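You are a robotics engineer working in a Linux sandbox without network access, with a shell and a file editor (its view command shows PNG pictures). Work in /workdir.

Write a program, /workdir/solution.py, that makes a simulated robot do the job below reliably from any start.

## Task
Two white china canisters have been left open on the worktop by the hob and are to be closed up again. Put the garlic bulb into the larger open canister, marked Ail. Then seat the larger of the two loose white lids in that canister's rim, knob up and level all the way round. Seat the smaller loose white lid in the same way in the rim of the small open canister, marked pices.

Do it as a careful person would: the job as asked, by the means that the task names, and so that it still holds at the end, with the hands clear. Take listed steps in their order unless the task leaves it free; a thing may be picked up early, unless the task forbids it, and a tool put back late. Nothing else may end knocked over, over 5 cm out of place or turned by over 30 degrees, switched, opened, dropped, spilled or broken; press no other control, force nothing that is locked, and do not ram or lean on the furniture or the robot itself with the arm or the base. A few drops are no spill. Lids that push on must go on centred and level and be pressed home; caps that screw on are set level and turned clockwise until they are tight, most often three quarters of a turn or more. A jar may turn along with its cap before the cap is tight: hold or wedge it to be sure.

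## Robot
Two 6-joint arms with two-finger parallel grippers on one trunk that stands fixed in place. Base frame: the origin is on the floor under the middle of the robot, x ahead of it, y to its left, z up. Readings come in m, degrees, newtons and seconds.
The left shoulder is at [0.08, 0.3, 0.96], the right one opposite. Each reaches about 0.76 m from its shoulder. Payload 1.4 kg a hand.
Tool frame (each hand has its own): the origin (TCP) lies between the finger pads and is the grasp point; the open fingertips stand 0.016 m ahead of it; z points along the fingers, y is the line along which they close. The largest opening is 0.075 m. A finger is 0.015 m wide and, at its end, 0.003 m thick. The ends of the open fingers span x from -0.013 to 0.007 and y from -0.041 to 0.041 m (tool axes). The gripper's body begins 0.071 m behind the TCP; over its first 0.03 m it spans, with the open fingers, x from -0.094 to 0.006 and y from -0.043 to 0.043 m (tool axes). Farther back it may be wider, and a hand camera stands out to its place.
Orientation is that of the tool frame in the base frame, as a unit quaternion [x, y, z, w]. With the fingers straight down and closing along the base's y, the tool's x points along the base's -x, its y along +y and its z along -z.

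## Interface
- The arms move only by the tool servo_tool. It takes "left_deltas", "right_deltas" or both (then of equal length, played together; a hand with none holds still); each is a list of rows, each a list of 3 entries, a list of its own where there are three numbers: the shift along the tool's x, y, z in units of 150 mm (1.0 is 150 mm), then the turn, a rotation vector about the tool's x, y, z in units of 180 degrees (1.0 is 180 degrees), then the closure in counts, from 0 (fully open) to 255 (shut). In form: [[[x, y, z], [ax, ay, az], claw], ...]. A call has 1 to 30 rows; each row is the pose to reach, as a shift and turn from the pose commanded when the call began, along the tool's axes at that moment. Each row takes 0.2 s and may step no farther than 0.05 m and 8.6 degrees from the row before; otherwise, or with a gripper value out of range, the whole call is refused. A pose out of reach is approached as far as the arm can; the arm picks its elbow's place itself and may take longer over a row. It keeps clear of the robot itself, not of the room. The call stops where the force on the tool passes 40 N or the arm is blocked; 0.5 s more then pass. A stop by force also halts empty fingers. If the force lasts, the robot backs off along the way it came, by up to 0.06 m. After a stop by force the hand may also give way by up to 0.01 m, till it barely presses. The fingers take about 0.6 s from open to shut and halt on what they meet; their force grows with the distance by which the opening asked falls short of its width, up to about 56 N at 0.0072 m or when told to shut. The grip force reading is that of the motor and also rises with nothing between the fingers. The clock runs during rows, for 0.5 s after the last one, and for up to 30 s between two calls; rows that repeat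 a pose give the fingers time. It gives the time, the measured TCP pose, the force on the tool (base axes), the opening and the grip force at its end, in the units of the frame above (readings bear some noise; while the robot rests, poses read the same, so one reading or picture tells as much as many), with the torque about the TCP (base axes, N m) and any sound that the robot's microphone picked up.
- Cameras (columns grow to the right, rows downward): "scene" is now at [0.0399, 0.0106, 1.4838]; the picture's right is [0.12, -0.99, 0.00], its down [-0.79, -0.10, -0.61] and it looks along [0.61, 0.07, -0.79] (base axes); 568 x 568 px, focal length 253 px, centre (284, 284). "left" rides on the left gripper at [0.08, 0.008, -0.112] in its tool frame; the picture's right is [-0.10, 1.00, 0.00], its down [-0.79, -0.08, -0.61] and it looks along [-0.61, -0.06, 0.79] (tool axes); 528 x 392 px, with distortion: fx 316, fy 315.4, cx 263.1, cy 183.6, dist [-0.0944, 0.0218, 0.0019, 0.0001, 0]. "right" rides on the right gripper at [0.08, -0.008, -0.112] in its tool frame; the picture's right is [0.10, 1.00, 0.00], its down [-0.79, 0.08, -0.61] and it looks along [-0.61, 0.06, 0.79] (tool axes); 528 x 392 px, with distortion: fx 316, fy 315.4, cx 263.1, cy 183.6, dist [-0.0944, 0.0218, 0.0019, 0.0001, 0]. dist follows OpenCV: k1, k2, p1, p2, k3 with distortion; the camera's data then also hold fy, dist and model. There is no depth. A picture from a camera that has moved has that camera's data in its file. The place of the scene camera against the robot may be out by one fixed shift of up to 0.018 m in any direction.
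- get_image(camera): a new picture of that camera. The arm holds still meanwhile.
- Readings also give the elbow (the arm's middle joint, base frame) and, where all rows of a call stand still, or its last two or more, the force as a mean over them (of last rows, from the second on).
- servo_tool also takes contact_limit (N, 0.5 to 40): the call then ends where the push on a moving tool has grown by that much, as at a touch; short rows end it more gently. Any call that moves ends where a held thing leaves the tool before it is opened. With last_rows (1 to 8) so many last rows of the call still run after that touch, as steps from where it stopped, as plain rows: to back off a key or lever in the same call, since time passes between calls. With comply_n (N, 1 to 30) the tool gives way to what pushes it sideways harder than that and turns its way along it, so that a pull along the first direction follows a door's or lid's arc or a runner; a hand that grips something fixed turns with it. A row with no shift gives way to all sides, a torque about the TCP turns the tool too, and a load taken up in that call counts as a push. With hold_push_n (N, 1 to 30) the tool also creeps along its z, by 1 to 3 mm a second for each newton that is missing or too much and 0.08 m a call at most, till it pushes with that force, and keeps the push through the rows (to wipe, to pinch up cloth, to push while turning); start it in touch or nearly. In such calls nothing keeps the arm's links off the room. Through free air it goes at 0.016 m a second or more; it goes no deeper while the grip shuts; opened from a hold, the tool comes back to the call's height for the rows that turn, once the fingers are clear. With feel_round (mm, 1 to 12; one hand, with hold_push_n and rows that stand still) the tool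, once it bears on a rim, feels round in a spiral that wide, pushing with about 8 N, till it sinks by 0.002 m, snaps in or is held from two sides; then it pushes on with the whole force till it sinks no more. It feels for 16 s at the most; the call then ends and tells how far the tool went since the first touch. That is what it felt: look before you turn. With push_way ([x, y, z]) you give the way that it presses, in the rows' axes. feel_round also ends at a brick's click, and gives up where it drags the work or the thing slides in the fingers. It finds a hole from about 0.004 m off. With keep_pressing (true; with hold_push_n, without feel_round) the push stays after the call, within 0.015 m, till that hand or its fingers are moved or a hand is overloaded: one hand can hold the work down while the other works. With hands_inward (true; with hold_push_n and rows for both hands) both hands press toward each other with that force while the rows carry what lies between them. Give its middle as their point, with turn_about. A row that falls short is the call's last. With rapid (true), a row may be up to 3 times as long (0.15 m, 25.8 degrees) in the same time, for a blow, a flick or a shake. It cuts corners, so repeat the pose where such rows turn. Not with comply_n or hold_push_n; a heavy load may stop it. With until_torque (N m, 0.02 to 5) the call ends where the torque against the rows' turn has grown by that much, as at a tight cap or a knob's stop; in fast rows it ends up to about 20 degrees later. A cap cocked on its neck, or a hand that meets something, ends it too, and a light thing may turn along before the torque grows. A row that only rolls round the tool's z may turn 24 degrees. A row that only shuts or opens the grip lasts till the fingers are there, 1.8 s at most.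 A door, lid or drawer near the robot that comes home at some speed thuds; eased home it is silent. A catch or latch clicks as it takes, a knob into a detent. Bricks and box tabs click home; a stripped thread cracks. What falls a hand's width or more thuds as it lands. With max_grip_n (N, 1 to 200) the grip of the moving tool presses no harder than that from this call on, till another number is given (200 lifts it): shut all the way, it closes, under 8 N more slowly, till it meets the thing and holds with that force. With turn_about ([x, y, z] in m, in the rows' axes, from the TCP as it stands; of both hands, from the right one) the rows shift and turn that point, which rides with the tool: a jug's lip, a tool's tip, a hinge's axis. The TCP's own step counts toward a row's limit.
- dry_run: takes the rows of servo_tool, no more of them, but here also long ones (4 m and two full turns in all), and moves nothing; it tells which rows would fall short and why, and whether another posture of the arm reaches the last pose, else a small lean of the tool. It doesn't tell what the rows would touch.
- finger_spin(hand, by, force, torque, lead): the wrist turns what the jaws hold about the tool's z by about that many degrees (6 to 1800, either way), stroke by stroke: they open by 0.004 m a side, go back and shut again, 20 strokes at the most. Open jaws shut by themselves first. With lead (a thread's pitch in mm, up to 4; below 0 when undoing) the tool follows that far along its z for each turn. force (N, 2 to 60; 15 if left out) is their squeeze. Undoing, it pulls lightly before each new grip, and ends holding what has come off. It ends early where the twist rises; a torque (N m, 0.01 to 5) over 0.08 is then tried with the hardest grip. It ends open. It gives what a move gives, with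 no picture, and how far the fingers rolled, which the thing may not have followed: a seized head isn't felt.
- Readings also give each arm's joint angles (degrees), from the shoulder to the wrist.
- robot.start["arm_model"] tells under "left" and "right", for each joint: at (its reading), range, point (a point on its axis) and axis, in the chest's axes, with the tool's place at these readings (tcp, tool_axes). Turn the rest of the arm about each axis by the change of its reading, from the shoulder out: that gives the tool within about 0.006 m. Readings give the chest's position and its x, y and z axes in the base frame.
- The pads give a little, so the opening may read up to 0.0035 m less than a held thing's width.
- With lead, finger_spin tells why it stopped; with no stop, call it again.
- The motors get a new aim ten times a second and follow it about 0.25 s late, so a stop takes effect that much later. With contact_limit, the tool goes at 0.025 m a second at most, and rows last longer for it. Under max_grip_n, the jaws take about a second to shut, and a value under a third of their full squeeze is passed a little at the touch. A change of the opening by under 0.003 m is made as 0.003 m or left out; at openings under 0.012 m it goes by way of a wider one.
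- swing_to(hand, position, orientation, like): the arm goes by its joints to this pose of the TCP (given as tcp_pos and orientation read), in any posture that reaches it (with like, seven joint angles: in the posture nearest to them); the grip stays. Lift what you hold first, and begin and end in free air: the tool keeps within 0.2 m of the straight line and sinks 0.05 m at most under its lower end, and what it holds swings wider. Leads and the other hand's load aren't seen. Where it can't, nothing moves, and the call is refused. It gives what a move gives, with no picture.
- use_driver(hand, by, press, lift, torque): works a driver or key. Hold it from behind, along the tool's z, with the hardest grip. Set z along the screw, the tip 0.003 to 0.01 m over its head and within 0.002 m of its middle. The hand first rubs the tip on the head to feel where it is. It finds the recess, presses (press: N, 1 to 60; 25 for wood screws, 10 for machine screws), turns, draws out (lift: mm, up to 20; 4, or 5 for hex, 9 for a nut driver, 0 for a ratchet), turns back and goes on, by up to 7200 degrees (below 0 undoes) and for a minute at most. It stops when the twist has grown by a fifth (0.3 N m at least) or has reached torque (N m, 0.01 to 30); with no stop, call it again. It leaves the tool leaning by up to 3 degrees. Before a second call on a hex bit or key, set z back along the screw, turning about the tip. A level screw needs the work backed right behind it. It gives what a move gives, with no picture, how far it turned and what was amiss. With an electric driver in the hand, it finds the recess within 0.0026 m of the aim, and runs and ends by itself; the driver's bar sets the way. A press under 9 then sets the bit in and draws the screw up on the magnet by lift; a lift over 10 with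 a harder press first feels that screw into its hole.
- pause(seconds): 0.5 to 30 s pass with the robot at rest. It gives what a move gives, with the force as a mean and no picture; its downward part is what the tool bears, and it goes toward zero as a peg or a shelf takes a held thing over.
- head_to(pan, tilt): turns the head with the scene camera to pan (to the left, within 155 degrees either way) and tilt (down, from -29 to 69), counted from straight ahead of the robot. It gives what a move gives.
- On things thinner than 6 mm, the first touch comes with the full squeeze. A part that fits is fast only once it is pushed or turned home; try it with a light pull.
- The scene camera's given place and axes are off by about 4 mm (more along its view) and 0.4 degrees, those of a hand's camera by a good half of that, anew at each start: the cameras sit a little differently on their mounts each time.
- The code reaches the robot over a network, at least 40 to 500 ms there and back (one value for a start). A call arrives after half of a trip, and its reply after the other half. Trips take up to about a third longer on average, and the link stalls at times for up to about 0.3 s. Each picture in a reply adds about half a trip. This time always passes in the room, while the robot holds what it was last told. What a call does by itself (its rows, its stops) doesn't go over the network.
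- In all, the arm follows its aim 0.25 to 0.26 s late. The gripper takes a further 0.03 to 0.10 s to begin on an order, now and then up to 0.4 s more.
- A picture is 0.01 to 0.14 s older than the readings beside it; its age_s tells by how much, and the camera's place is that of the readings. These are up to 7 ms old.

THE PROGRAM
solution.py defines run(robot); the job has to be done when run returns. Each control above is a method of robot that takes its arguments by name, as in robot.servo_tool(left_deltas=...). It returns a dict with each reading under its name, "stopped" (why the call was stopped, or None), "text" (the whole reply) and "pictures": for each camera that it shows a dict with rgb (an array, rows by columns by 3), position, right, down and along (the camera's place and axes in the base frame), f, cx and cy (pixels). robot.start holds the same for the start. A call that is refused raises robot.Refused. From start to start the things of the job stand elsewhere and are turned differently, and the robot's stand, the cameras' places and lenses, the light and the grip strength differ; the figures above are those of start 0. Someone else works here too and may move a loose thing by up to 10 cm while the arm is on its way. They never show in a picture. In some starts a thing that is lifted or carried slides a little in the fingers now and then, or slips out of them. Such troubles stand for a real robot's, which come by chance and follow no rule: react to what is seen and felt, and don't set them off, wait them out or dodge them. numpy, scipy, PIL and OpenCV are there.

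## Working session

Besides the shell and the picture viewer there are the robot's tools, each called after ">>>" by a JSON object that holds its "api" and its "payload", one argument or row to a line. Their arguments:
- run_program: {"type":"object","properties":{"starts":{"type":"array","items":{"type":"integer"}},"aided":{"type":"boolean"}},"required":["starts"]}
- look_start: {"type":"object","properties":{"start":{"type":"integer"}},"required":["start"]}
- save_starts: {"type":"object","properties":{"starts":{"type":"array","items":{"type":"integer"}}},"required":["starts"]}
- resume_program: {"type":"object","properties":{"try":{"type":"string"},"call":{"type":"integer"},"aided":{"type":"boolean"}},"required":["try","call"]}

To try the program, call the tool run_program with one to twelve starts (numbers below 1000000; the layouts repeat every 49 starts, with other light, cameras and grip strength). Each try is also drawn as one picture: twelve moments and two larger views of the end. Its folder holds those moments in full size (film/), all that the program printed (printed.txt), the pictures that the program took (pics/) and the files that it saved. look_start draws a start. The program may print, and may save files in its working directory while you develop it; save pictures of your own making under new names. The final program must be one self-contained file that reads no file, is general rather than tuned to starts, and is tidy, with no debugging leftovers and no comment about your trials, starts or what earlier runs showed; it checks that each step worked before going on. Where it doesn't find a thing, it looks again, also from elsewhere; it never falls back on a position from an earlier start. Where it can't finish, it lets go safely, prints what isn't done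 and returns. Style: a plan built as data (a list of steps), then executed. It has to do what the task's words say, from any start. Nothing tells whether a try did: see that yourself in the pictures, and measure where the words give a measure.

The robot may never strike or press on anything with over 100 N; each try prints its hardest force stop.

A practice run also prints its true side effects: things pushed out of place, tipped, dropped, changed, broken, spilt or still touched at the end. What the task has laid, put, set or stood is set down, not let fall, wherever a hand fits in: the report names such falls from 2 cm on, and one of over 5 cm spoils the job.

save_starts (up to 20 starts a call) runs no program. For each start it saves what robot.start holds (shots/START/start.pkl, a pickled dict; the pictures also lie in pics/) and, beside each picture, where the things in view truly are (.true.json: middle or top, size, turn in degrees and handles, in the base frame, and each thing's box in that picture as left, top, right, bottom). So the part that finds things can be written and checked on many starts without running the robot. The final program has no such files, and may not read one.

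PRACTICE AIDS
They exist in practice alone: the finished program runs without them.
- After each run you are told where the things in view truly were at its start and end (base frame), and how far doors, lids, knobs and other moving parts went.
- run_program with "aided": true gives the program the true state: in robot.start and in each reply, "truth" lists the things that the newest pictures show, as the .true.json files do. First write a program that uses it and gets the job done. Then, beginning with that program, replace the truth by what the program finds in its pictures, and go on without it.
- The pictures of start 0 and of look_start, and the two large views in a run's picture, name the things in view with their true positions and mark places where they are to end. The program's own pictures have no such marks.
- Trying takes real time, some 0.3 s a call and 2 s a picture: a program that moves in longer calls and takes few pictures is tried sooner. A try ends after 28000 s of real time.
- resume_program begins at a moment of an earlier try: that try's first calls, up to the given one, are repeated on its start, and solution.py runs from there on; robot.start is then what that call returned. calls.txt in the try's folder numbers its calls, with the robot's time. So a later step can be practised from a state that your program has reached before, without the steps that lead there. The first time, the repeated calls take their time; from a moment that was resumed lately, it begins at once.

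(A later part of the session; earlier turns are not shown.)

```bash
cd /workdir; ls; ls dev; ls runs/008_start2; cat runs/008_start2/dbg.txt; cat runs/008_start2/printed.txt | tail -20
```

```text
__pycache__
dev
pics
runs
shots
solution.py
start0
bundle.py
dbg.py
e1.py
e2.py
e3.py
e4.py
explib.py
kin.py
mk.sh
mont.py
p1_head.py
p2_things.py
p3_vision.py
p4_scene.py
p5_arm.py
p6_hand.py
vis0.py
xl.py
calls.txt
d005_far.jpg
d007_near.jpg
d010_at.jpg
d013_lifted.jpg
d015_high.jpg
d018_low.jpg
d021_low2.jpg
d023_down.jpg
d028_again.jpg
d032_low.jpg
d035_low2.jpg
d037_down.jpg
d042_again.jpg
d046_low.jpg
d050_low2.jpg
d052_down.jpg
d057_again.jpg
d060_low.jpg
d064_low2.jpg
d066_down.jpg
d071_again.jpg
d074_low.jpg
d077_low2.jpg
d079_down.jpg
d084_again.jpg
dbg.txt
film
film.png
log.pkl
pics
printed.txt
solution.py
[3 6s] survey [('large canister', np.float64(0.77)), ('small canister', np.float64(0.82)), ('salt canister', np.float64(0.89)), ('large lid', np.float64(0.93)), ('small lid', np.float64(0.93)), ('garlic', np.float64(0.94))]
[4 15s] jgo right None err [ 0.1 -3.7  2.6] 0.6 deg spare 0.040
[5 15s] look far large lid match 0.99 shown 0.63 shift [13.7 12.3 -3.6] twist [-1.3  1.1  1.4] mount [ 2.3  1.1 -3.9] 
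[6 21s]   nudge None left [ 1.7  4.  -7.1] order-read [-1.6  0.6  5.1] F [4.1 3.2 0.7]
[7 21s] look near large lid match 0.85 shown 0.91 shift [14.4 12.3 -3.6] twist [-1.8  1.5  0.9] mount [ 2.3  1.1 -3.9] 
[8 22s]   nudge None left [-1.1 -0.3  9.8] order-read [-0.2  1.6 -3.8] F [-1.7 -2.3  0.6]
[9 23s]   nudge None left [-0.1  0.5 -0.5] order-read [-0.1  1.2 -3.4] F [-1.9 -1.9  0.6]
[10 23s] look at large lid match 0.71 shown 0.80 shift [13.9  4.1 -5.2] twist [-1.6  0.6  1.3] mount [ 2.3  1.1 -3.9] 
[10 23s] knob in tool [-2.8  3.2  3.1]
[11 27s] opening 0.0172 16.7
[13 29s] look lifted large lid match 0.70 shown 0.80 shift [13.3  4.8 -7.4] twist [-1.8  0.3  1.7] mount [ 2.3  1.1 -3.9] load 0.70 0.80 knob [-2.6 -0.1  2. ] lean 2.2
[13 29s] truth [0.435, 0.021, 0.933] yaw 56 tilt 2 z [0.912, 0.954] est [443.6  36.1 932.2] 55.660857690064006
[14 31s] jgo right stopped in row 5 (right hand): the held thing left the tool; the commanded pose is now the measured one err [0. 0. 0.] 0.0 deg spare 0.015
[15 31s] look high large canister match 0.01 shown 0.08 shift [12.8  7.1 -3.9] twist [-1.9  0.5  2. ] mount [ 2.3  1.1 -3.9] load 0.14 0.87 knob [-1.5  2.7  0.5] lean 10.1
[15 31s] ===  (0, 0) 0 can [0.523, -0.097, 0.955] yaw 78 tilt 0 z [0.9, 1.01]
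[16 35s]   nudge None left [-2.   1.8  2.3] order-read [ 2.3 -1.1 -1.6] F [-5.3 -2.5 -3.2]
[17 36s]   nudge None left [0.3 0.3 0.2] order-read [ 2.  -1.4 -1.8] F [-4.5 -2.2 -3.2]
[18 36s] look low large canister match 0.83 shown 0.29 shift [ 8.4 10.6 -4. ] twist [-0.8  0.5  0.1] mount [ 2.3  1.1 -3.9] load 0.22 0.90 knob [4.4 3.2 4.8] lean 11.7
[19 38s]   nudge None left [ 3.7 -2.3 -5.8] order-read [-1.9  0.7  4.5] F [7.1 4.3 3.8]
[20 39s]   nudge None left [-0.3  0.5 -0.3] order-read [-1.5  0.2  4.8] F [6.  3.5 2.7]
[21 39s] look low2 large canister match 0.79 shown 0.10 shift [12.7 10.  -4.2] twist [ 0.2  1.6 -0.7] mount [ 2.3  1.1 -3.9] load 0.07 0.88 knob [ 2.7  2.4 -0.7] lean 0.4
[21 39s] est off [-1.4 -2.3 13.9] truth [0.432, 0.02, 0.918] yaw 56 tilt 0 z [0.9, 0.937]
[22 41s] down stopped in row 8 (right hand): the force on the tool changed by as much as was asked; the commanded pose now lies on the row's line, as far along as the tool got [2.6 2.3 1. ] pos [-0.9 -2.1 -2. ]
[23 41s] look down large canister match 0.91 shown 0.12 shift [13.7 11.2 -4.6] twist [ 0.   1.5 -0.6] mount [ 2.3  1.1 -3.9] load 0.20 0.90 knob [7.7 4.6 0.5] lean 4.3
[23 41s] est off [-0.9  0.7 -7.3] truth [0.432, 0.02, 0.918] yaw 56 tilt 0 z [0.9, 0.937]
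[25 43s] released [0.432, 0.02, 0.918] yaw 56 tilt 0 z [0.9, 0.937]
[28 49s] look again large canister match 0.82 shown 0.18 shift [14.5 11.  -4. ] twist [ 0.2  1.5 -0.8] mount [ 2.3  1.1 -3.9] load 0.14 0.89 knob [ 9.1  4.3 -6.1] lean 5.0
[28 49s] ===  (0, 0) 40 can [0.523, -0.097, 0.955] yaw 78 tilt 0 z [0.9, 1.01]
[29 51s]   nudge None left [-2.8  1.3  4.6] order-read [ 3.3 -1.9 -2. ] F [-0.5  0.7 -0.3]
[30 52s]   nudge None left [ 0.  -0.2  4.9] order-read [ 3.3 -1.8 -6.9] F [-1.8 -0.8  0.7]
[31 53s]   nudge None left [ 0.1  0.  -0.5] order-read [ 3.3 -1.8 -6.4] F [-4.6 -1.5 -2. ]
[32 53s] look low large canister match 0.85 shown 0.13 shift [12.6 11.3 -2. ] twist [-0.7  1.7  0.7] mount [ 2.3  1.1 -3.9] load 0.18 0.92 knob [8.6 3.3 2.1] lean 9.5
[33 55s]   nudge None left [ 3.8  0.5 -7.4] order-read [-0.4 -2.1  1.9] F [4.2 2.1 0.5]
[34 56s]   nudge None left [ 0.  -0.1  0.5] order-read [-0.4 -2.   1.4] F [4.2 2.7 0.6]
[35 56s] look low2 large canister match 0.82 shown 0.11 shift [12.4 10.6 -3.8] twist [-0.8  1.7  0.8] mount [ 2.3  1.1 -3.9] load 0.14 0.94 knob [13.4  2.6  8.6] lean 5.7
[35 56s] est off [-0.4  1.1  5.5] truth [0.432, 0.02, 0.918] yaw 56 tilt 0 z [0.9, 0.937]
[36 58s] down None [3.8 2.1 0.3] pos [ 5.6 -1.5 -6.7]
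[37 58s] look down large canister match 0.85 shown 0.13 shift [13.  10.3 -3.4] twist [-0.7  1.8  1.1] mount [ 2.3  1.1 -3.9] load 0.34 0.94 knob [13.3  4.3 13.4] lean 5.5
[37 58s] est off [ 1.2  2.5 -7.8] truth [0.432, 0.02, 0.918] yaw 56 tilt 0 z [0.9, 0.937]
[39 60s] released [0.432, 0.02, 0.918] yaw 56 tilt 0 z [0.9, 0.937]
[42 65s] look again large canister match 0.90 shown 0.11 shift [12.3 10.2 -5. ] twist [-0.9  1.6  0.9] mount [ 2.3  1.1 -3.9] load 0.22 0.96 knob [13.3  4.2 19.1] lean 5.2
[42 65s] ===  (0, 0.003) 0 can [0.523, -0.097, 0.955] yaw 78 tilt 0 z [0.9, 1.01]
[43 68s]   nudge None left [-1.3 -2.7  9.1] order-read [ 2.3  1.3 -3.4] F [-2.5 -3.  -2. ]
[44 69s]   nudge None left [1.4 0.5 4.3] order-read [ 0.8  0.8 -7.8] F [ 0.  -1.7  0.9]
[45 70s]   nudge None left [-0.4  0.2 -1.8] order-read [ 1.2  0.6 -6. ] F [-1.9 -2.4  0. ]
[46 70s] look low large canister match 0.90 shown 0.12 shift [13.4 11.3 -4.4] twist [-0.6  1.4 -0.8] mount [ 2.3  1.1 -3.9] load 0.13 0.97 knob [12.3  6.6 22.4] lean 13.7
[47 71s]   nudge None left [ 0.6  0.6 -3.3] order-read [ 0.1 -0.4 -1.7] F [2.5 0.7 1.6]
[48 72s]   nudge None left [ 0.8  0.8 -2.4] order-read [-0.7 -1.2  0.7] F [3.6 2.2 0.1]
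[49 73s]   nudge None left [0.2 0.6 0.5] order-read [-1.  -1.7  0.2] F [2.3 1.1 0.3]
[50 73s] look low2 large canister match 0.85 shown 0.12 shift [14.2 11.4 -5.9] twist [-0.8  0.9 -1.1] mount [ 2.3  1.1 -3.9] load 0.09 0.95 knob [11.1  6.6 17.8] lean 1.5
[50 73s] est off [-2.8  3.4 15.1] truth [0.432, 0.02, 0.918] yaw 56 tilt 0 z [0.9, 0.937]
[51 75s] down stopped in row 6 (right hand): the force on the tool changed by as much as was asked; the commanded pose now lies on the row's line, as far along as the tool got [-0.4 -1.3 -1.8] pos [-29.7  14.3   6.1]
[52 75s] look down large canister match 0.89 shown 0.11 shift [15.  10.6 -4.4] twist [-0.6  1.2 -0.6] mount [ 2.3  1.1 -3.9] load 0.06 0.95 knob [ 8.7  6.6 25.5] lean 5.8
[52 75s] est off [ 2.2 -0.5  7.4] truth [0.432, 0.02, 0.918] yaw 56 tilt 0 z [0.9, 0.937]
[54 77s] released [0.432, 0.02, 0.918] yaw 56 tilt 0 z [0.9, 0.937]
[57 82s] look again large canister match 0.89 shown 0.08 shift [16.  10.1 -3.8] twist [-0.4  1.4 -0.6] mount [ 2.3  1.1 -3.9] load 0.06 0.94 knob [ 6.4  5.2 25.7] lean 8.1
[57 82s] ===  (0, 0.006) 0 can [0.523, -0.097, 0.955] yaw 78 tilt 0 z [0.9, 1.01]
[58 86s]   nudge None left [-5.4  0.9  8.6] order-read [ 3.7 -2.7 -5.4] F [-4.8  0.1 -0.7]
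[59 88s]   nudge None left [0.3 0.9 0.5] order-read [ 3.4 -3.7 -5.9] F [-4.4  0.1 -0.3]
[60 88s] look low large canister match 0.43 shown 0.04 shift [18.8 12.8 -1.4] twist [-0.8  1.1  1.4] mount [ 2.3  1.1 -3.9] load 0.22 0.93 knob [ 9.8  5.3 15.9] lean 7.6
[61 89s]   nudge None left [  3.4  -2.7 -10.2] order-read [ 0.2 -0.1  5.5] F [ 0.  -1.1 -2.1]
[62 90s]   nudge None left [1.4 0.1 4.1] order-read [-1.2 -0.3  1.4] F [ 3.4 -0.1 -0.3]
[63 91s]   nudge None left [ 1.  -0.4  1.8] order-read [-2.1  0.2 -0.4] F [ 4.9  0.1 -0.1]
[64 91s] look low2 large canister match 0.84 shown 0.13 shift [14.3  9.2 -4. ] twist [-0.8  0.3  2.2] mount [ 2.3  1.1 -3.9] load 0.29 0.95 knob [ 8.2 12.1 16.5] lean 5.3
[64 91s] est off [-8.7  7.  19. ] truth [0.432, 0.02, 0.918] yaw 56 tilt 0 z [0.9, 0.937]
[65 93s] down stopped in row 3 (right hand): the force on the tool changed by as much as was asked; the commanded pose now lies on the row's line, as far along as the tool got [-0.1 -0.6  0.3] pos [-13.4   5.5  18. ]
[66 93s] look down large canister match 0.86 shown 0.13 shift [13.1  8.5 -3.5] twist [-0.9  0.3  2.1] mount [ 2.3  1.1 -3.9] load 0.28 0.94 knob [ 6.7 11.9 16. ] lean 5.3
[66 93s] est off [-10.4   5.5  19.5] truth [0.432, 0.02, 0.918] yaw 56 tilt 0 z [0.9, 0.937]
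[68 94s] released [0.432, 0.02, 0.918] yaw 56 tilt 0 z [0.9, 0.937]
[71 100s] look again large canister match 0.97 shown 0.07 shift [11.8  7.1 -3.9] twist [-1.   0.6  1.7] mount [ 2.3  1.1 -3.9] load 0.29 0.94 knob [ 7.  11.1 16.3] lean 4.0
[71 100s] ===  (-0.004, 0) 0 can [0.523, -0.097, 0.955] yaw 78 tilt 0 z [0.9, 1.01]
[72 102s]   nudge None left [-1.9  0.3 13.9] order-read [ 0.  -0.5 -4.2] F [-2.9 -1.1 -0.4]
[73 103s]   nudge None left [0.6 0.5 0.7] order-read [-0.6 -0.9 -4.8] F [ 1.3 -0.2  1.8]
[74 103s] look low large canister match 0.92 shown 0.16 shift [11.7  7.4 -3.7] twist [-1.1  0.6  1.7] mount [ 2.3  1.1 -3.9] load 0.28 0.93 knob [ 7.   8.  17.1] lean 3.7
[75 104s]   nudge None left [ 2.3  0.4 -9. ] order-read [-2.7 -0.7  4.8] F [ 3.5 -0.4  0.4]
[76 105s]   nudge None left [-0.1 -0.2 -0.6] order-read [-2.6 -0.5  5.4] F [ 3.  -0.2  0.9]
[77 105s] look low2 large canister match 0.96 shown 0.15 shift [11.4  7.4 -3.9] twist [-0.9  0.9  1.7] mount [ 2.3  1.1 -3.9] load 0.23 0.93 knob [ 6.   9.6 17.7] lean 5.5
[77 105s] est off [-2.1  1.1 12.8] truth [0.432, 0.02, 0.918] yaw 56 tilt 0 z [0.9, 0.937]
[78 107s] down stopped in row 3 (right hand): the force on the tool changed by as much as was asked; the commanded pose now lies on the row's line, as far along as the tool got [ 1.2 -0.3  1.4] pos [-7.2 -1.2 12. ]
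[79 107s] look down large canister match 0.95 shown 0.16 shift [11.2  8.3 -3.5] twist [-1.   0.9  1.7] mount [ 2.3  1.1 -3.9] load 0.23 0.92 knob [ 5.4  8.2 16.8] lean 6.2
[79 107s] est off [-2.4  1.1 13.3] truth [0.432, 0.02, 0.918] yaw 56 tilt 0 z [0.9, 0.937]
[81 109s] released [0.432, 0.02, 0.918] yaw 56 tilt 0 z [0.9, 0.937]
[84 114s] look again large canister match 0.98 shown 0.09 shift [11.3  9.2 -3.5] twist [-1.   1.1  1.4] mount [ 2.3  1.1 -3.9] load 0.21 0.93 knob [ 5.5  9.4 17. ] lean 6.5
```

```bash
cd /workdir/dev; cat mk.sh; cat p1_head.py p2_things.py p3_vision.py
```

```text
#!/bin/bash
cd /workdir/dev; cat p1_head.py p2_things.py p3_vision.py p4_scene.py p5_arm.py p6_hand.py dbg.py "$@" > ../solution.py; python3 -m py_compile ../solution.py
"""Put the garlic into its canister and seat the lids on the two open canisters."""
import math

import cv2
import numpy as np
from scipy.spatial.transform import Rotation

WORKTOP = 0.9
UP = np.array([0.0, 0.0, 1.0])


class Trouble(Exception):
    """A step can't go on as it was planned."""


def rot(axis, degrees):
    c, s = math.cos(math.radians(degrees)), math.sin(math.radians(degrees))
    return np.array({"x": [[1, 0, 0], [0, c, -s], [0, s, c]],
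                     "y": [[c, 0, s], [0, 1, 0], [-s, 0, c]],
                     "z": [[c, -s, 0], [s, c, 0], [0, 0, 1]]}[axis], float)


def turn(vector):
    return Rotation.from_rotvec(vector).as_matrix()


def turn_of(R):
    return Rotation.from_matrix(R).as_rotvec()


def angle_between(A, B):
    return math.degrees(math.acos(min(1.0, max(-1.0, (np.sum(A * B) - 1) / 2))))


def wrap(degrees, period):
    return (degrees + period / 2) % period - period / 2


def norm(v):
    return float(np.linalg.norm(v))


# ---------------------------------------------------------------- the things and their shapes

def lathe(profile, corners, power=3.0):
    """Corner points of a convex body with a rounded-square section; profile is (radius, height) pairs."""
    t = np.arange(corners) * 2 * np.pi / corners
    ring = np.c_[np.cos(t), np.sin(t)]
    ring /= (np.sum(np.abs(ring) ** power, axis=1) ** (1 / power))[:, None]
    return np.concatenate([np.c_[ring * r, np.full(corners, z)] for r, z in profile])


PLUG_DEPTH = 0.006
KNOB_HEIGHT = 0.031


def lid_parts(radius, foot=0.0, power=3.0):
    dome = [(radius, PLUG_DEPTH), (radius, 0.0097), (0.6 * radius, 0.016), (0.0076, 0.02)]
    knob = [(0.0076, 0.02), (0.011, 0.0316), (0.0046, 0.0365)]
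    plug = [(radius - 0.008, 0.0), (radius - 0.008, PLUG_DEPTH)]
    return [lathe(profile, 20, power) + foot * UP for profile in (dome, knob, plug)]


def barrel(radius, height, power=3.0):
    return lathe([(0.853 * radius, 0.0), (radius, 0.18 * height), (radius, 0.73 * height),
                  (0.857 * radius, height)], 28, power)


class Thing:
    """Convex parts that stand at p (the middle of the foot), turned by R."""

    def __init__(self, name, kind, radius, height, parts, mouth=None):
        self.name, self.kind, self.radius, self.height = name, kind, radius, height
        self.parts, self.mouth = parts, mouth
        self.p, self.R = None, np.eye(3)
        self.match = self.shown = 0.0

    def stand(self, x, y, yaw=0.0):
        self.p, self.R = np.array([x, y, WORKTOP]), rot("z", yaw)

    def at(self, height):
        return self.p + height * self.R[:, 2]

    @property
    def yaw(self):
        return math.degrees(math.atan2(self.R[1, 0] - self.R[0, 1], self.R[0, 0] + self.R[1, 1]))

    @property
    def lean(self):
        return math.degrees(math.acos(min(1.0, self.R[2, 2])))


def make_things():
    def canister(name, radius, height):
        mouth = lathe([(0.853 * radius - 0.0043, height)], 28)
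        return Thing(name, "canister", radius, height, [barrel(radius, height)], mouth)

    def lid(name, radius):
        return Thing(name, "lid", radius, 0.037, lid_parts(radius))

    bulb = [(0.012, 0.0), (0.0215, 0.004), (0.0265, 0.009), (0.028, 0.016), (0.0256, 0.024),
            (0.021, 0.03), (0.011, 0.036)]
    stem = [(0.005, 0.036), (0.0035, 0.05)]
    things = [canister("large canister", 0.055, 0.11), canister("small canister", 0.038, 0.088),
              lid("large lid", 0.0484), lid("small lid", 0.0333),
              Thing("garlic", "bulb", 0.028, 0.051, [lathe(bulb, 20, 2.0), lathe(stem, 8, 2.0)]),
              Thing("salt canister", "closed", 0.05, 0.141,
                    [barrel(0.05, 0.11, 2.0)] + lid_parts(0.044, 0.11 - PLUG_DEPTH, 2.0)[:2])]
    return {thing.name: thing for thing in things}


# ---------------------------------------------------------------- pictures and outlines

def sample(image, uv):
    uv = np.asarray(uv, np.float32)
    flat = uv.reshape(-1, 2)
    padded = np.resize(flat, (-(-max(len(flat), 1) // 256), 256, 2))
    out = cv2.remap(image, padded, None, cv2.INTER_LINEAR, borderMode=cv2.BORDER_REPLICATE)
    return out.reshape((-1,) + image.shape[2:])[:len(flat)].reshape(uv.shape[:-1] + image.shape[2:])


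class View:
    """A picture with its camera's place p and axes R."""

    def __init__(self, picture):
        self.rgb = np.asarray(picture["rgb"], np.float32)
        self.p = np.array(picture["position"], float)
        u, _, vt = np.linalg.svd(np.array([picture["right"], picture["down"], picture["along"]], float).T)
        self.R = u @ vt
        self.f = np.array([picture["f"], picture.get("fy", picture["f"])], float)
        self.c = np.array([picture["cx"], picture["cy"]], float)
        self.k = np.array(picture.get("dist", np.zeros(5)), float)
        red, blue = self.rgb[..., 0], self.rgb[..., 2]
        self.white = cv2.GaussianBlur(blue - 0.3 * red, (0, 0), 0.7)
        self.pale = cv2.GaussianBlur((blue + 10) / (self.rgb.max(2) + 20), (0, 0), 0.7)
        self.open = np.zeros_like(red)
        self.open[3:-3, 3:-3] = 1

    def flat(self, points):
        q = (points - self.p) @ self.R
        return q[..., :2] / np.maximum(q[..., 2:], 0.01)

    def project(self, points):
        n, k = self.flat(points), self.k
        x, y = n[..., 0], n[..., 1]
        r2 = np.minimum(x * x + y * y, 2.5)
        gain = 1 + r2 * (k[0] + r2 * (k[1] + r2 * k[4]))
        return np.stack([x * gain + 2 * k[2] * x * y + k[3] * (r2 + 2 * x * x),
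                         y * gain + k[2] * (r2 + 2 * y * y) + 2 * k[3] * x * y], -1) * self.f + self.c

    def faces(self, thing):
        middle = thing.at(thing.height / 2)
        return (middle - self.p) @ self.R[:, 2] > 0.05 and np.abs(self.flat(middle)).max() < 1.3

    def slopes(self, points, normals):
        """Pixels along the normals for each metre that the points move."""
        moved = self.project(points[:, None] + 1e-4 * np.eye(3)) - self.project(points)[:, None]
        return np.sum(moved * normals[:, None], 2) / 1e-4


def contour(view, corners, spacing):
    """Points along a convex body's outline, their outward normals, and the outline in pixels."""
    order = cv2.convexHull((view.flat(corners) * 1000).astype(np.float32), returnPoints=False)[:, 0]
    loop = corners[order]
    polygon = view.project(loop)
    edges = np.roll(polygon, -1, 0) - polygon
    lengths = np.linalg.norm(edges, axis=1) + 1e-9
    ends = np.r_[0, np.cumsum(lengths)]
    steps = np.arange(spacing / 2, ends[-1], spacing)
    k = np.searchsorted(ends, steps) - 1
    share = ((steps - ends[k]) / lengths[k])[:, None]
    points = loop[k] * (1 - share) + np.roll(loop, -1, 0)[k] * share
    return points, np.c_[edges[k, 1], -edges[k, 0]] / lengths[k, None], polygon


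def within(polygon, uv, margin):
    edges = np.roll(polygon, -1, 0) - polygon
    outward = np.c_[edges[:, 1], -edges[:, 0]] / (np.linalg.norm(edges, axis=1)[:, None] + 1e-9)
    return np.max(uv @ outward.T - np.sum(polygon * outward, 1), 1) < margin


def outlines(view, things, others, spacing):
    """For each thing its outline points in sight, their normals (from white to less white) and their share."""
    present = [t for t in list(things) + list(others) if view.faces(t)]
    shapes = {t: [contour(view, t.p + part @ t.R.T, spacing) for part in t.parts] for t in present}
    found = {}
    for thing in (t for t in things if t in shapes):
        pieces, whole = [], 0
        curves = list(shapes[thing])
        if thing.mouth is not None and (view.p - thing.at(thing.height)) @ thing.R[:, 2] > 0.2 * norm(view.p - thing.p):
            curves.append(contour(view, thing.p + thing.mouth @ thing.R.T, spacing))
        for index, (points, normals, _) in enumerate(curves):
            is_mouth = index == len(thing.parts)
            uv = view.project(points)
            keep = np.ones(len(uv), bool)
            for k, (_, _, polygon) in enumerate(shapes[thing]):
                if k != index and not is_mouth:
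                    keep &= ~within(polygon, uv, 0.5)
            whole += keep.sum()
            keep &= sample(view.open, uv) > 0.9
            for other in present:
                behind = norm(other.p - view.p) > norm(thing.p - view.p) + 0.03
                if other is not thing and not (is_mouth and behind):
                    for _, _, polygon in shapes[other]:
                        keep &= ~within(polygon, uv, 1.0)
            pieces.append((points[keep], -normals[keep] if is_mouth else normals[keep]))
        points, normals = (np.concatenate(x) for x in zip(*pieces))
        if len(points):
            found[thing] = points, normals, len(points) / whole
    return found


def seek_edges(image, uv, normals, reach, faint=5.0, strong=25.0):
    """How far along each normal the image falls most steeply, and how plain that edge is (0 to 1)."""
    t = np.arange(-reach - 1.5, reach + 1.51, 0.5)
    profile = sample(image, uv[:, None] + t[None, :, None] * normals[:, None])
    fall, t = profile[:, :-4] - profile[:, 4:], t[2:-2]
    peaks = np.zeros_like(fall)
    peaks[:, 1:-1] = (fall[:, 1:-1] >= fall[:, :-2]) & (fall[:, 1:-1] >= fall[:, 2:])
    merit = peaks * np.sqrt(np.maximum(fall, 0)) * np.exp(-0.5 * (t / reach) ** 2)
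    k, i = merit.argmax(1).clip(1, len(t) - 2), np.arange(len(uv))
    a, b, c = fall[i, k - 1], fall[i, k], fall[i, k + 1]
    offset = t[k] + 0.5 * np.clip(0.5 * (a - c) / np.minimum(a - 2 * b + c, -1e-6), -1, 1)
    return offset, np.clip((b - faint) / (strong - faint), 0, 1) * peaks[i, k]


def leeway(shift, lift, lean, spin):
    """How far a pose may be off: metres sideways and upward, degrees of lean and of spin."""
    return np.r_[shift, shift, lift, np.radians([lean, lean, spin])] + 1e-7


def fit_outlines(view, free, others=(), camera=None, pivot=None, reaches=(9, 7, 5, 4, 3, 2.5, 2.5), spacing=4):
    """Move the free things ({thing: leeway}), and the camera within its leeway, onto the picture's edges."""
    things = list(free)
    prior = 1 / np.concatenate([leeway(0, 0, 0, 0) if camera is None else camera] + [free[t] for t in things]) ** 2
    total = np.zeros(len(prior))
    pivot = view.p.copy() if pivot is None else np.array(pivot)
    for reach in reaches:
        blocks = []
        for thing, (points, normals, _) in outlines(view, things, others, spacing).items():
            offset, plain = seek_edges(view.white, view.project(points), normals, reach)
            slope, at = view.slopes(points, normals), 6 + 6 * things.index(thing)
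            rows = np.zeros((len(points), len(prior)))
            rows[:, :6] = -np.c_[slope, np.cross(points - pivot, slope)]
            rows[:, at:at + 6] = np.c_[slope, np.cross(points - thing.p, slope)]
            blocks.append((rows, offset, plain * (0.15 if thing.kind == "bulb" else 1.0)))
        if not blocks:
            break
        rows, offset, plain = (np.concatenate(x) for x in zip(*blocks))
        step = np.zeros(len(prior))
        for _ in range(4):
            weight = plain / (1 + ((offset - rows @ step) / (0.3 * reach)) ** 2) / max(1.0, 0.35 * reach) ** 2
            step = np.linalg.solve(rows.T @ (rows * weight[:, None]) + np.diag(prior),
                                   rows.T @ (weight * offset) - prior * total)
        total += step
        spin = turn(step[3:6])
        view.p, view.R, pivot = pivot + spin @ (view.p - pivot) + step[:3], spin @ view.R, pivot + step[:3]
        for thing, own in zip(things, step[6:].reshape(-1, 6)):
            thing.p, thing.R = thing.p + own[:3], turn(own[3:]) @ thing.R
    rate_outlines(view, things, others, spacing)


def rate_outlines(view, things, others, spacing):
    """Note on each thing how much of its outline is in sight, and how much of that lies on an edge."""
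    seen = outlines(view, things, others, spacing)
    for thing in things:
        thing.match = thing.shown = 0.0
        if thing in seen:
            points, normals, thing.shown = seen[thing]
            offset, plain = seek_edges(view.white, view.project(points), normals, 3.0)
            near = 2.5 if thing.kind == "bulb" and spacing > 2 else 1.0
            thing.match = float(np.mean(np.minimum(2 * plain, 1) * np.exp(-0.5 * (offset / near) ** 2)))
```

```bash
cd /workdir/dev; cat p4_scene.py p5_arm.py p6_hand.py
```

```text
# ---------------------------------------------------------------- finding things from the head

def likely_places(view, thing, count):
    """The places on the worktop where the picture looks most like this thing's white outline."""
    x, y = np.meshgrid(np.arange(0.22, 1.02, 0.008), np.arange(-0.52, 0.56, 0.008))
    feet = np.c_[x.ravel(), y.ravel(), np.full(x.size, WORKTOP)]
    middles = view.project(feet + 0.35 * thing.height * UP)
    bright = view.pale * np.minimum(view.rgb[..., 2] / 90, 1)
    hopeful = np.flatnonzero((sample(cv2.blur(bright, (7, 7)), middles) > 0.55) & (sample(view.open, middles) > 0.9))
    t = np.arange(24) * np.pi / 12
    ways = np.c_[np.cos(t), np.sin(t)]
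    soft = cv2.GaussianBlur(view.white, (0, 0), 0.8)
    score = np.zeros(x.size, np.float32)
    for yaw in (0, 30, 60):
        for cells in np.array_split(hopeful, len(hopeful) // 1000 + 1):
            def edge(corners):
                uv = view.project(feet[cells, None] + corners @ rot("z", yaw).T)
                rim = np.take_along_axis(uv, np.argmax(uv @ ways.T, 1)[..., None], 1)
                return np.concatenate([rim, (rim + np.roll(rim, 1, 1)) / 2], 1), np.r_[ways, ways + np.roll(ways, 1, 0)]
            rim, out = edge(np.concatenate(thing.parts[:2]) if thing.kind == "closed" else thing.parts[0])
            out = out / np.linalg.norm(out, axis=1)[:, None]
            value = np.clip((sample(soft, rim - 2 * out) - sample(soft, rim + 2 * out)) / 40, 0, 1).mean(1)
            inner = (rim + rim.mean(1, keepdims=True)) / 2
            value *= np.clip((sample(bright, inner).mean(1) - 0.5) / 0.25, 0, 1)
            if thing.mouth is not None:
                rim, _ = edge(thing.mouth)
                value *= 0.6 + np.clip((sample(view.rgb[..., 0], rim + out) - sample(view.rgb[..., 0], rim - 2.5 * out))
                                       / 30, 0, 1).mean(1)
            score[cells] = np.maximum(score[cells], value)
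    grid = score.reshape(x.shape)
    peaks = np.flatnonzero((grid >= cv2.dilate(grid, np.ones((5, 5)))) & (grid > 0.15))
    return feet[peaks[np.argsort(-score[peaks])][:count], :2]


def wood_of(view):
    red, green, blue = np.moveaxis(cv2.GaussianBlur(view.rgb, (0, 0), 0.8), 2, 0)
    return ((red > 90) & (blue < 0.8 * red) & (green > 0.55 * red) & (green < 1.03 * red)).astype(np.float32)


def appraise(view, wood, thing):
    """How well a fitted thing explains its patch: edges, a white inside, and worktop round its foot."""
    points, normals, _ = contour(view, thing.p + thing.parts[0] @ thing.R.T, 2)
    rim = view.project(points)
    inside = np.concatenate([rim.mean(0) + share * (rim - rim.mean(0)) for share in (0.3, 0.55, 0.8)])
    white = np.mean((sample(view.pale, inside) > 0.68) & (sample(view.rgb[..., 2], inside) > 70))
    low = points[:, 2] < thing.p[2] + 0.025
    footing = np.mean(sample(wood, rim[low] + 3.5 * normals[low]))
    return thing.match * white * min(1.0, 0.3 + 1.4 * footing)


def fit_from_head(view, thing, others, place):
    """Fit a thing near a place, from several turns; gives the pose that matches best."""
    round_one = thing.kind in ("bulb", "closed")
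    best = None
    for yaw in (0,) if round_one else (0, 30, 60):
        thing.stand(*place, yaw)
        fit_outlines(view, {thing: leeway(0.02, 0, 0, 0 if round_one else 40)}, others,
                     reaches=(3, 2.5, 2, 2), spacing=1.5)
        if best is None or thing.match > best[0]:
            best = thing.match, thing.shown, thing.p, thing.R
    thing.match, thing.shown, thing.p, thing.R = best


def find_standing(view, wanted, known):
    """Find the wanted things on the worktop, each apart from those that are known; gives those found."""
    wood, found = wood_of(view), []
    rank = {"canister": 0, "closed": 1, "lid": 2, "bulb": 3}
    for thing in sorted(wanted, key=lambda t: (rank[t.kind], -t.radius)):
        others, before, best = known + found, (thing.p, thing.R), (0.5, None, None)
        for place in likely_places(view, thing, 8):
            if thing.kind != "closed" and min(norm(place - (0.08, 0.3 * side)) for side in (-1, 1)) > 0.85:
                continue
            if any(norm(place - other.p[:2]) < 0.6 * (thing.radius + other.radius) for other in others):
                continue
            fit_from_head(view, thing, others, place)
            merit = appraise(view, wood, thing) * min(1.0, thing.shown / 0.55)
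            if merit > best[0]:
                best = merit, thing.p, thing.R
        thing.merit = best[0]
        thing.p, thing.R = before if best[1] is None else best[1:]
        if best[1] is not None:
            found.append(thing)
    return found


# ---------------------------------------------------------------- the arm's reach

SIDE = {"left": 1.0, "right": -1.0}
UPPER_ARM, FOREARM, FOREARM_BEND = 0.264, math.hypot(0.06, 0.245), math.atan2(0.06, 0.245)
WRIST_LINK = 0.074
WRIST = np.array([-0.044, 0.0, -0.1663])


def arm_foot(side):
    return np.array([0.06, 0.3 * SIDE[side], 0.96])


def bearing(side, point):
    way = np.asarray(point)[:2] - arm_foot(side)[:2]
    return math.degrees(math.atan2(way[1], way[0]))


def aim(heading, tilt, roll=0.0):
    """Tool axes with the fingers tilted from straight down toward the heading."""
    return rot("z", heading) @ rot("y", 180.0 - tilt) @ rot("z", roll)


def solve_arm(side, p, R):
    """For a tool pose: the joint angles, the places of elbow and wrist joint, and the reach to spare."""
    wrist = p + R @ WRIST
    swing = math.radians(bearing(side, wrist))
    out = np.array([math.cos(swing), math.sin(swing), 0.0])
    across = np.array([-out[1], out[0], 0.0])
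    sideways = float(R[:, 2] @ across)
    link = R[:, 2] - sideways * across
    link /= norm(link) + 1e-12
    shoulder, joint = arm_foot(side) + 0.02 * out, wrist - WRIST_LINK * link
    r, z = (joint - shoulder) @ out, joint[2] - shoulder[2]
    bend = math.acos(max(-1.0, min(1.0, (r * r + z * z - UPPER_ARM ** 2 - FOREARM ** 2) / (2 * UPPER_ARM * FOREARM))))
    lift = math.atan2(r, z) - math.atan2(FOREARM * math.sin(bend), UPPER_ARM + FOREARM * math.cos(bend))
    pitch = math.atan2(link @ out, link[2]) % (2 * math.pi)
    under = math.cos(pitch) * out - math.sin(pitch) * UP
    roll = math.atan2(-R[:, 1] @ under, R[:, 0] @ under)
    q = np.degrees([swing, lift, bend + FOREARM_BEND, pitch - lift - bend - FOREARM_BEND,
                    math.asin(max(-1.0, min(1.0, sideways))), roll])
    elbow = shoulder + UPPER_ARM * (math.sin(lift) * out + math.cos(lift) * UP)
    return q, (elbow, joint), UPPER_ARM + FOREARM - math.hypot(r, z)


def arm_pose(side, q):
    """The tool pose at joint angles as solve_arm gives them."""
    out = rot("z", q[0])[:, 0]
    lift, fore, pitch = np.radians(np.cumsum(q[1:4]))
    wrist = arm_foot(side) + 0.02 * out
    for length, angle in ((UPPER_ARM, lift), (FOREARM, fore - FOREARM_BEND), (WRIST_LINK, pitch)):
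        wrist = wrist + length * (math.sin(angle) * out + math.cos(angle) * UP)
    R = rot("z", q[0]) @ rot("y", math.degrees(pitch)) @ rot("x", -q[4]) @ rot("z", q[5])
    return wrist - R @ WRIST, R


# ---------------------------------------------------------------- a hand

FULL_OPENING = 0.075
FINGER_EDGE = np.array([(-0.044, 0.0, -0.0391), (-0.0303, 0.0, -0.0191), (-0.0159, 0.0, 0.0029),
                        (-0.0039, 0.0, 0.0156), (0.0021, 0.0022, 0.0226), (0.0051, 0.0036, 0.0181),
                        (0.0051, 0.0067, -0.0021), (0.0051, 0.0134, -0.0221), (0.0051, 0.0222, -0.0421),
                        (0.0051, 0.026, -0.058), (-0.03, 0.0, -0.07)])


class Hand:
    """One arm. Poses are where the tool truly is, as far as the pictures have shown it."""

    def __init__(self, robot, side):
        self.robot, self.side = robot, side
        self.shift, self.twist, self.sighted = np.zeros(3), np.eye(3), False
        self.closure, self.load, self.load_pose = 0, None, None
        self.note(robot.start)
        self.order = p, R = self.read
        camera = View(robot.start["pictures"][side])
        self.mount = R.T @ (camera.p - p), R.T @ camera.R
        self.mount_error, self.mount_weight = np.zeros(3), np.eye(3) / 0.004 ** 2

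    def note(self, reply):
        self.read = (np.array(reply[self.side + "_tcp_pos"], float),
                     Rotation.from_quat(reply[self.side + "_orientation"]).as_matrix())
        self.opening = reply[self.side + "_opening"]
        self.force = np.array(reply[self.side + "_force"], float)

    def true(self, p, R):
        return p + R @ WRIST + self.shift - R @ self.twist @ WRIST, R @ self.twist

    def as_read(self, p, R):
        return p + R @ WRIST - self.shift - R @ self.twist.T @ WRIST, R @ self.twist.T

    @property
    def pose(self):
        return self.true(*self.read)

    def send(self, orders, **options):
        """Play poses (as the arm reads them), one a row; gives the reason for a stop, or None."""
        for first in range(0, len(orders), 30):
            (p, R), part = self.order, orders[first:first + 30]
            rows = [[(R.T @ (q - p) / 0.15).tolist(), (turn_of(R.T @ S) / math.pi).tolist(), self.closure]
                    for q, S in part]
            reply = self.robot.servo_tool(**{self.side + "_deltas": rows}, **options)
            self.note(reply)
            self.order = part[-1]
            stopped = reply["stopped"] or ("out of reach" if "out of reach" in reply["text"] else None)
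            if stopped:
                self.order = self.read
                return stopped
        return None

    def line_to(self, p, R, step=0.025):
        q, S = self.order
        way = turn_of(S.T @ R)
        count = max(1, math.ceil(max(norm(p - q) / step, math.degrees(norm(way)) / 6)))
        return [(q + (p - q) * k / count, S @ turn(way * k / count)) for k in range(1, count + 1)]

    def nudge(self, p, R, step=0.02, **options):
        """Move straight by what is missing to a pose, keeping what the joints' friction has taken up."""
        goal_p, goal_R = self.as_read(p, R)
        orders = self.line_to(self.order[0] + goal_p - self.read[0], goal_R @ self.read[1].T @ self.order[1], step)
        return self.send(orders + orders[-1:], **options)

    def set_opening(self, opening, rows=3, **options):
        self.closure = int(round(255 * (1 - opening / FULL_OPENING)))
        return self.send([self.order] * rows, **options)

    def fingers(self):
        return [(FINGER_EDGE + (0, self.opening / 2, 0)) * (1, way, 1) for way in (-1, 1)]

    def find_mount(self, view):
        """Learn where the camera sits on the hand from the outline of the fingers."""
        dark = -cv2.GaussianBlur(np.log(view.rgb.mean(2) + 25), (0, 0), 0.8)
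        steps = np.arange(0.1, 8, 0.2)
        k, share = steps.astype(int), (steps % 1)[:, None]
        error, view.R = self.mount_error, self.mount[1]
        for reach in (14, 10, 6, 4, 3):
            view.p = self.mount[0] + error
            points, normals = [], []
            for way, edge in zip((-1, 1), self.fingers()):
                run = view.project(edge[k + 1]) - view.project(edge[k])
                points.append(edge[k] * (1 - share) + edge[k + 1] * share)
                normals.append(way * np.c_[run[:, 1], -run[:, 0]] / np.linalg.norm(run, axis=1)[:, None])
            points, normals = np.concatenate(points), np.concatenate(normals)
            offset, plain = seek_edges(dark, view.project(points), normals, reach, 0.05, 0.3)
            rows, weight = -view.slopes(points, normals), plain / (1 + (offset / (0.4 * reach)) ** 2) / 4
            known = rows.T @ (rows * weight[:, None])
            error = error + np.linalg.solve(known + self.mount_weight, rows.T @ (weight * offset)
                                            - self.mount_weight @ (error - self.mount_error))
        if np.mean((plain > 0.3) & (np.abs(offset) < 1.2)) > 0.6:
            self.mount_error, self.mount_weight = error, self.mount_weight + known

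    def picture(self):
        """A picture from this hand, its camera placed truly, with the gripper masked out."""
        view = View(self.robot.get_image(camera=self.side)["pictures"][self.side])
        R = view.R @ self.mount[1].T
        self.read = view.p - R @ self.mount[0], R
        if self.load is None and self.opening > 0.07:
            self.find_mount(view)
        view.p, view.R = self.mount[0] + self.mount_error, self.mount[1]
        mask = np.zeros(view.open.shape, np.uint8)
        for edge in self.fingers():
            cv2.fillPoly(mask, [np.round(view.project(edge)).astype(np.int32)], 1)
        mask[int(view.project(np.array([0.008, 0.0, -0.056]))[1]):] = 1
        view.open *= 1 - cv2.dilate(mask, cv2.getStructuringElement(cv2.MORPH_ELLIPSE, (11, 11)))
        p, R = self.pose
        view.p, view.R = p + R @ view.p, R @ view.R
        return view

    def learn(self, view):
        """Take over a camera pose that was fitted to a picture."""
        R = view.R @ self.mount[1].T
        p = view.p - R @ (self.mount[0] + self.mount_error)
        self.twist = self.read[1].T @ R
        self.shift = p + R @ WRIST - self.read[0] - self.read[1] @ WRIST
        self.sighted = True

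    def carry_along(self):
        if self.load is not None:
            p, R = self.pose
            self.load.p, self.load.R = p + R @ self.load_pose[0], R @ self.load_pose[1]

    def take(self, thing):
        p, R = self.pose
        self.load, self.load_pose = thing, (R.T @ (thing.p - p), R.T @ thing.R)


def line_up(view, things, others, pivot, wide):
    """Turn and shift the camera, by search, to where the things' outlines fall best on the picture's edges."""
    soft = cv2.GaussianBlur(view.white, (0, 0), 1.5)
    span = 54 if wide else 24
    shifts = np.stack(np.meshgrid(*[np.arange(-span, span + 1, 3)] * 2), -1).reshape(-1, 2)
    start, shown, best = (view.p, view.R), view.open, (-1.0, view.p, view.R)
    moves = (-0.02, -0.01, 0.0, 0.01, 0.02) if wide else (-0.007, 0.0, 0.007)
    ahead = np.cross(start[1][:, 0], UP) / norm(np.cross(start[1][:, 0], UP))
    across = np.cross(UP, ahead)
    for move in ([a * ahead + b * UP + c * across for a in moves for b in moves for c in (moves[::2] if wide else (0,))]):
        view.p, view.R, view.open = start[0] + move, start[1], np.ones_like(shown)
        seen = list(outlines(view, things, others, 9).values())
        if not seen:
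            continue
        uv = view.project(np.concatenate([s[0] for s in seen]))[None] + shifts[:, None]
        normals = np.concatenate([s[1] for s in seen])
        fall = np.clip((sample(soft, uv - 2 * normals) - sample(soft, uv + 2 * normals)) / 30, 0, 1)
        sight = sample(shown, uv)
        merit = np.sum(fall * sight, 1) / (np.sum(sight, 1) + 15)
        merit *= np.exp(-0.05 * (np.sum(shifts ** 2, 1) / span ** 2 + (norm(move) / moves[-1]) ** 2 / 2))
        k = merit.argmax()
        if merit[k] > best[0]:
            best = merit[k], view.p, start[1] @ turn(np.array([shifts[k, 1], -shifts[k, 0], 0]) / view.f[0])
    view.p, view.R, view.open = best[1], best[2], shown
```

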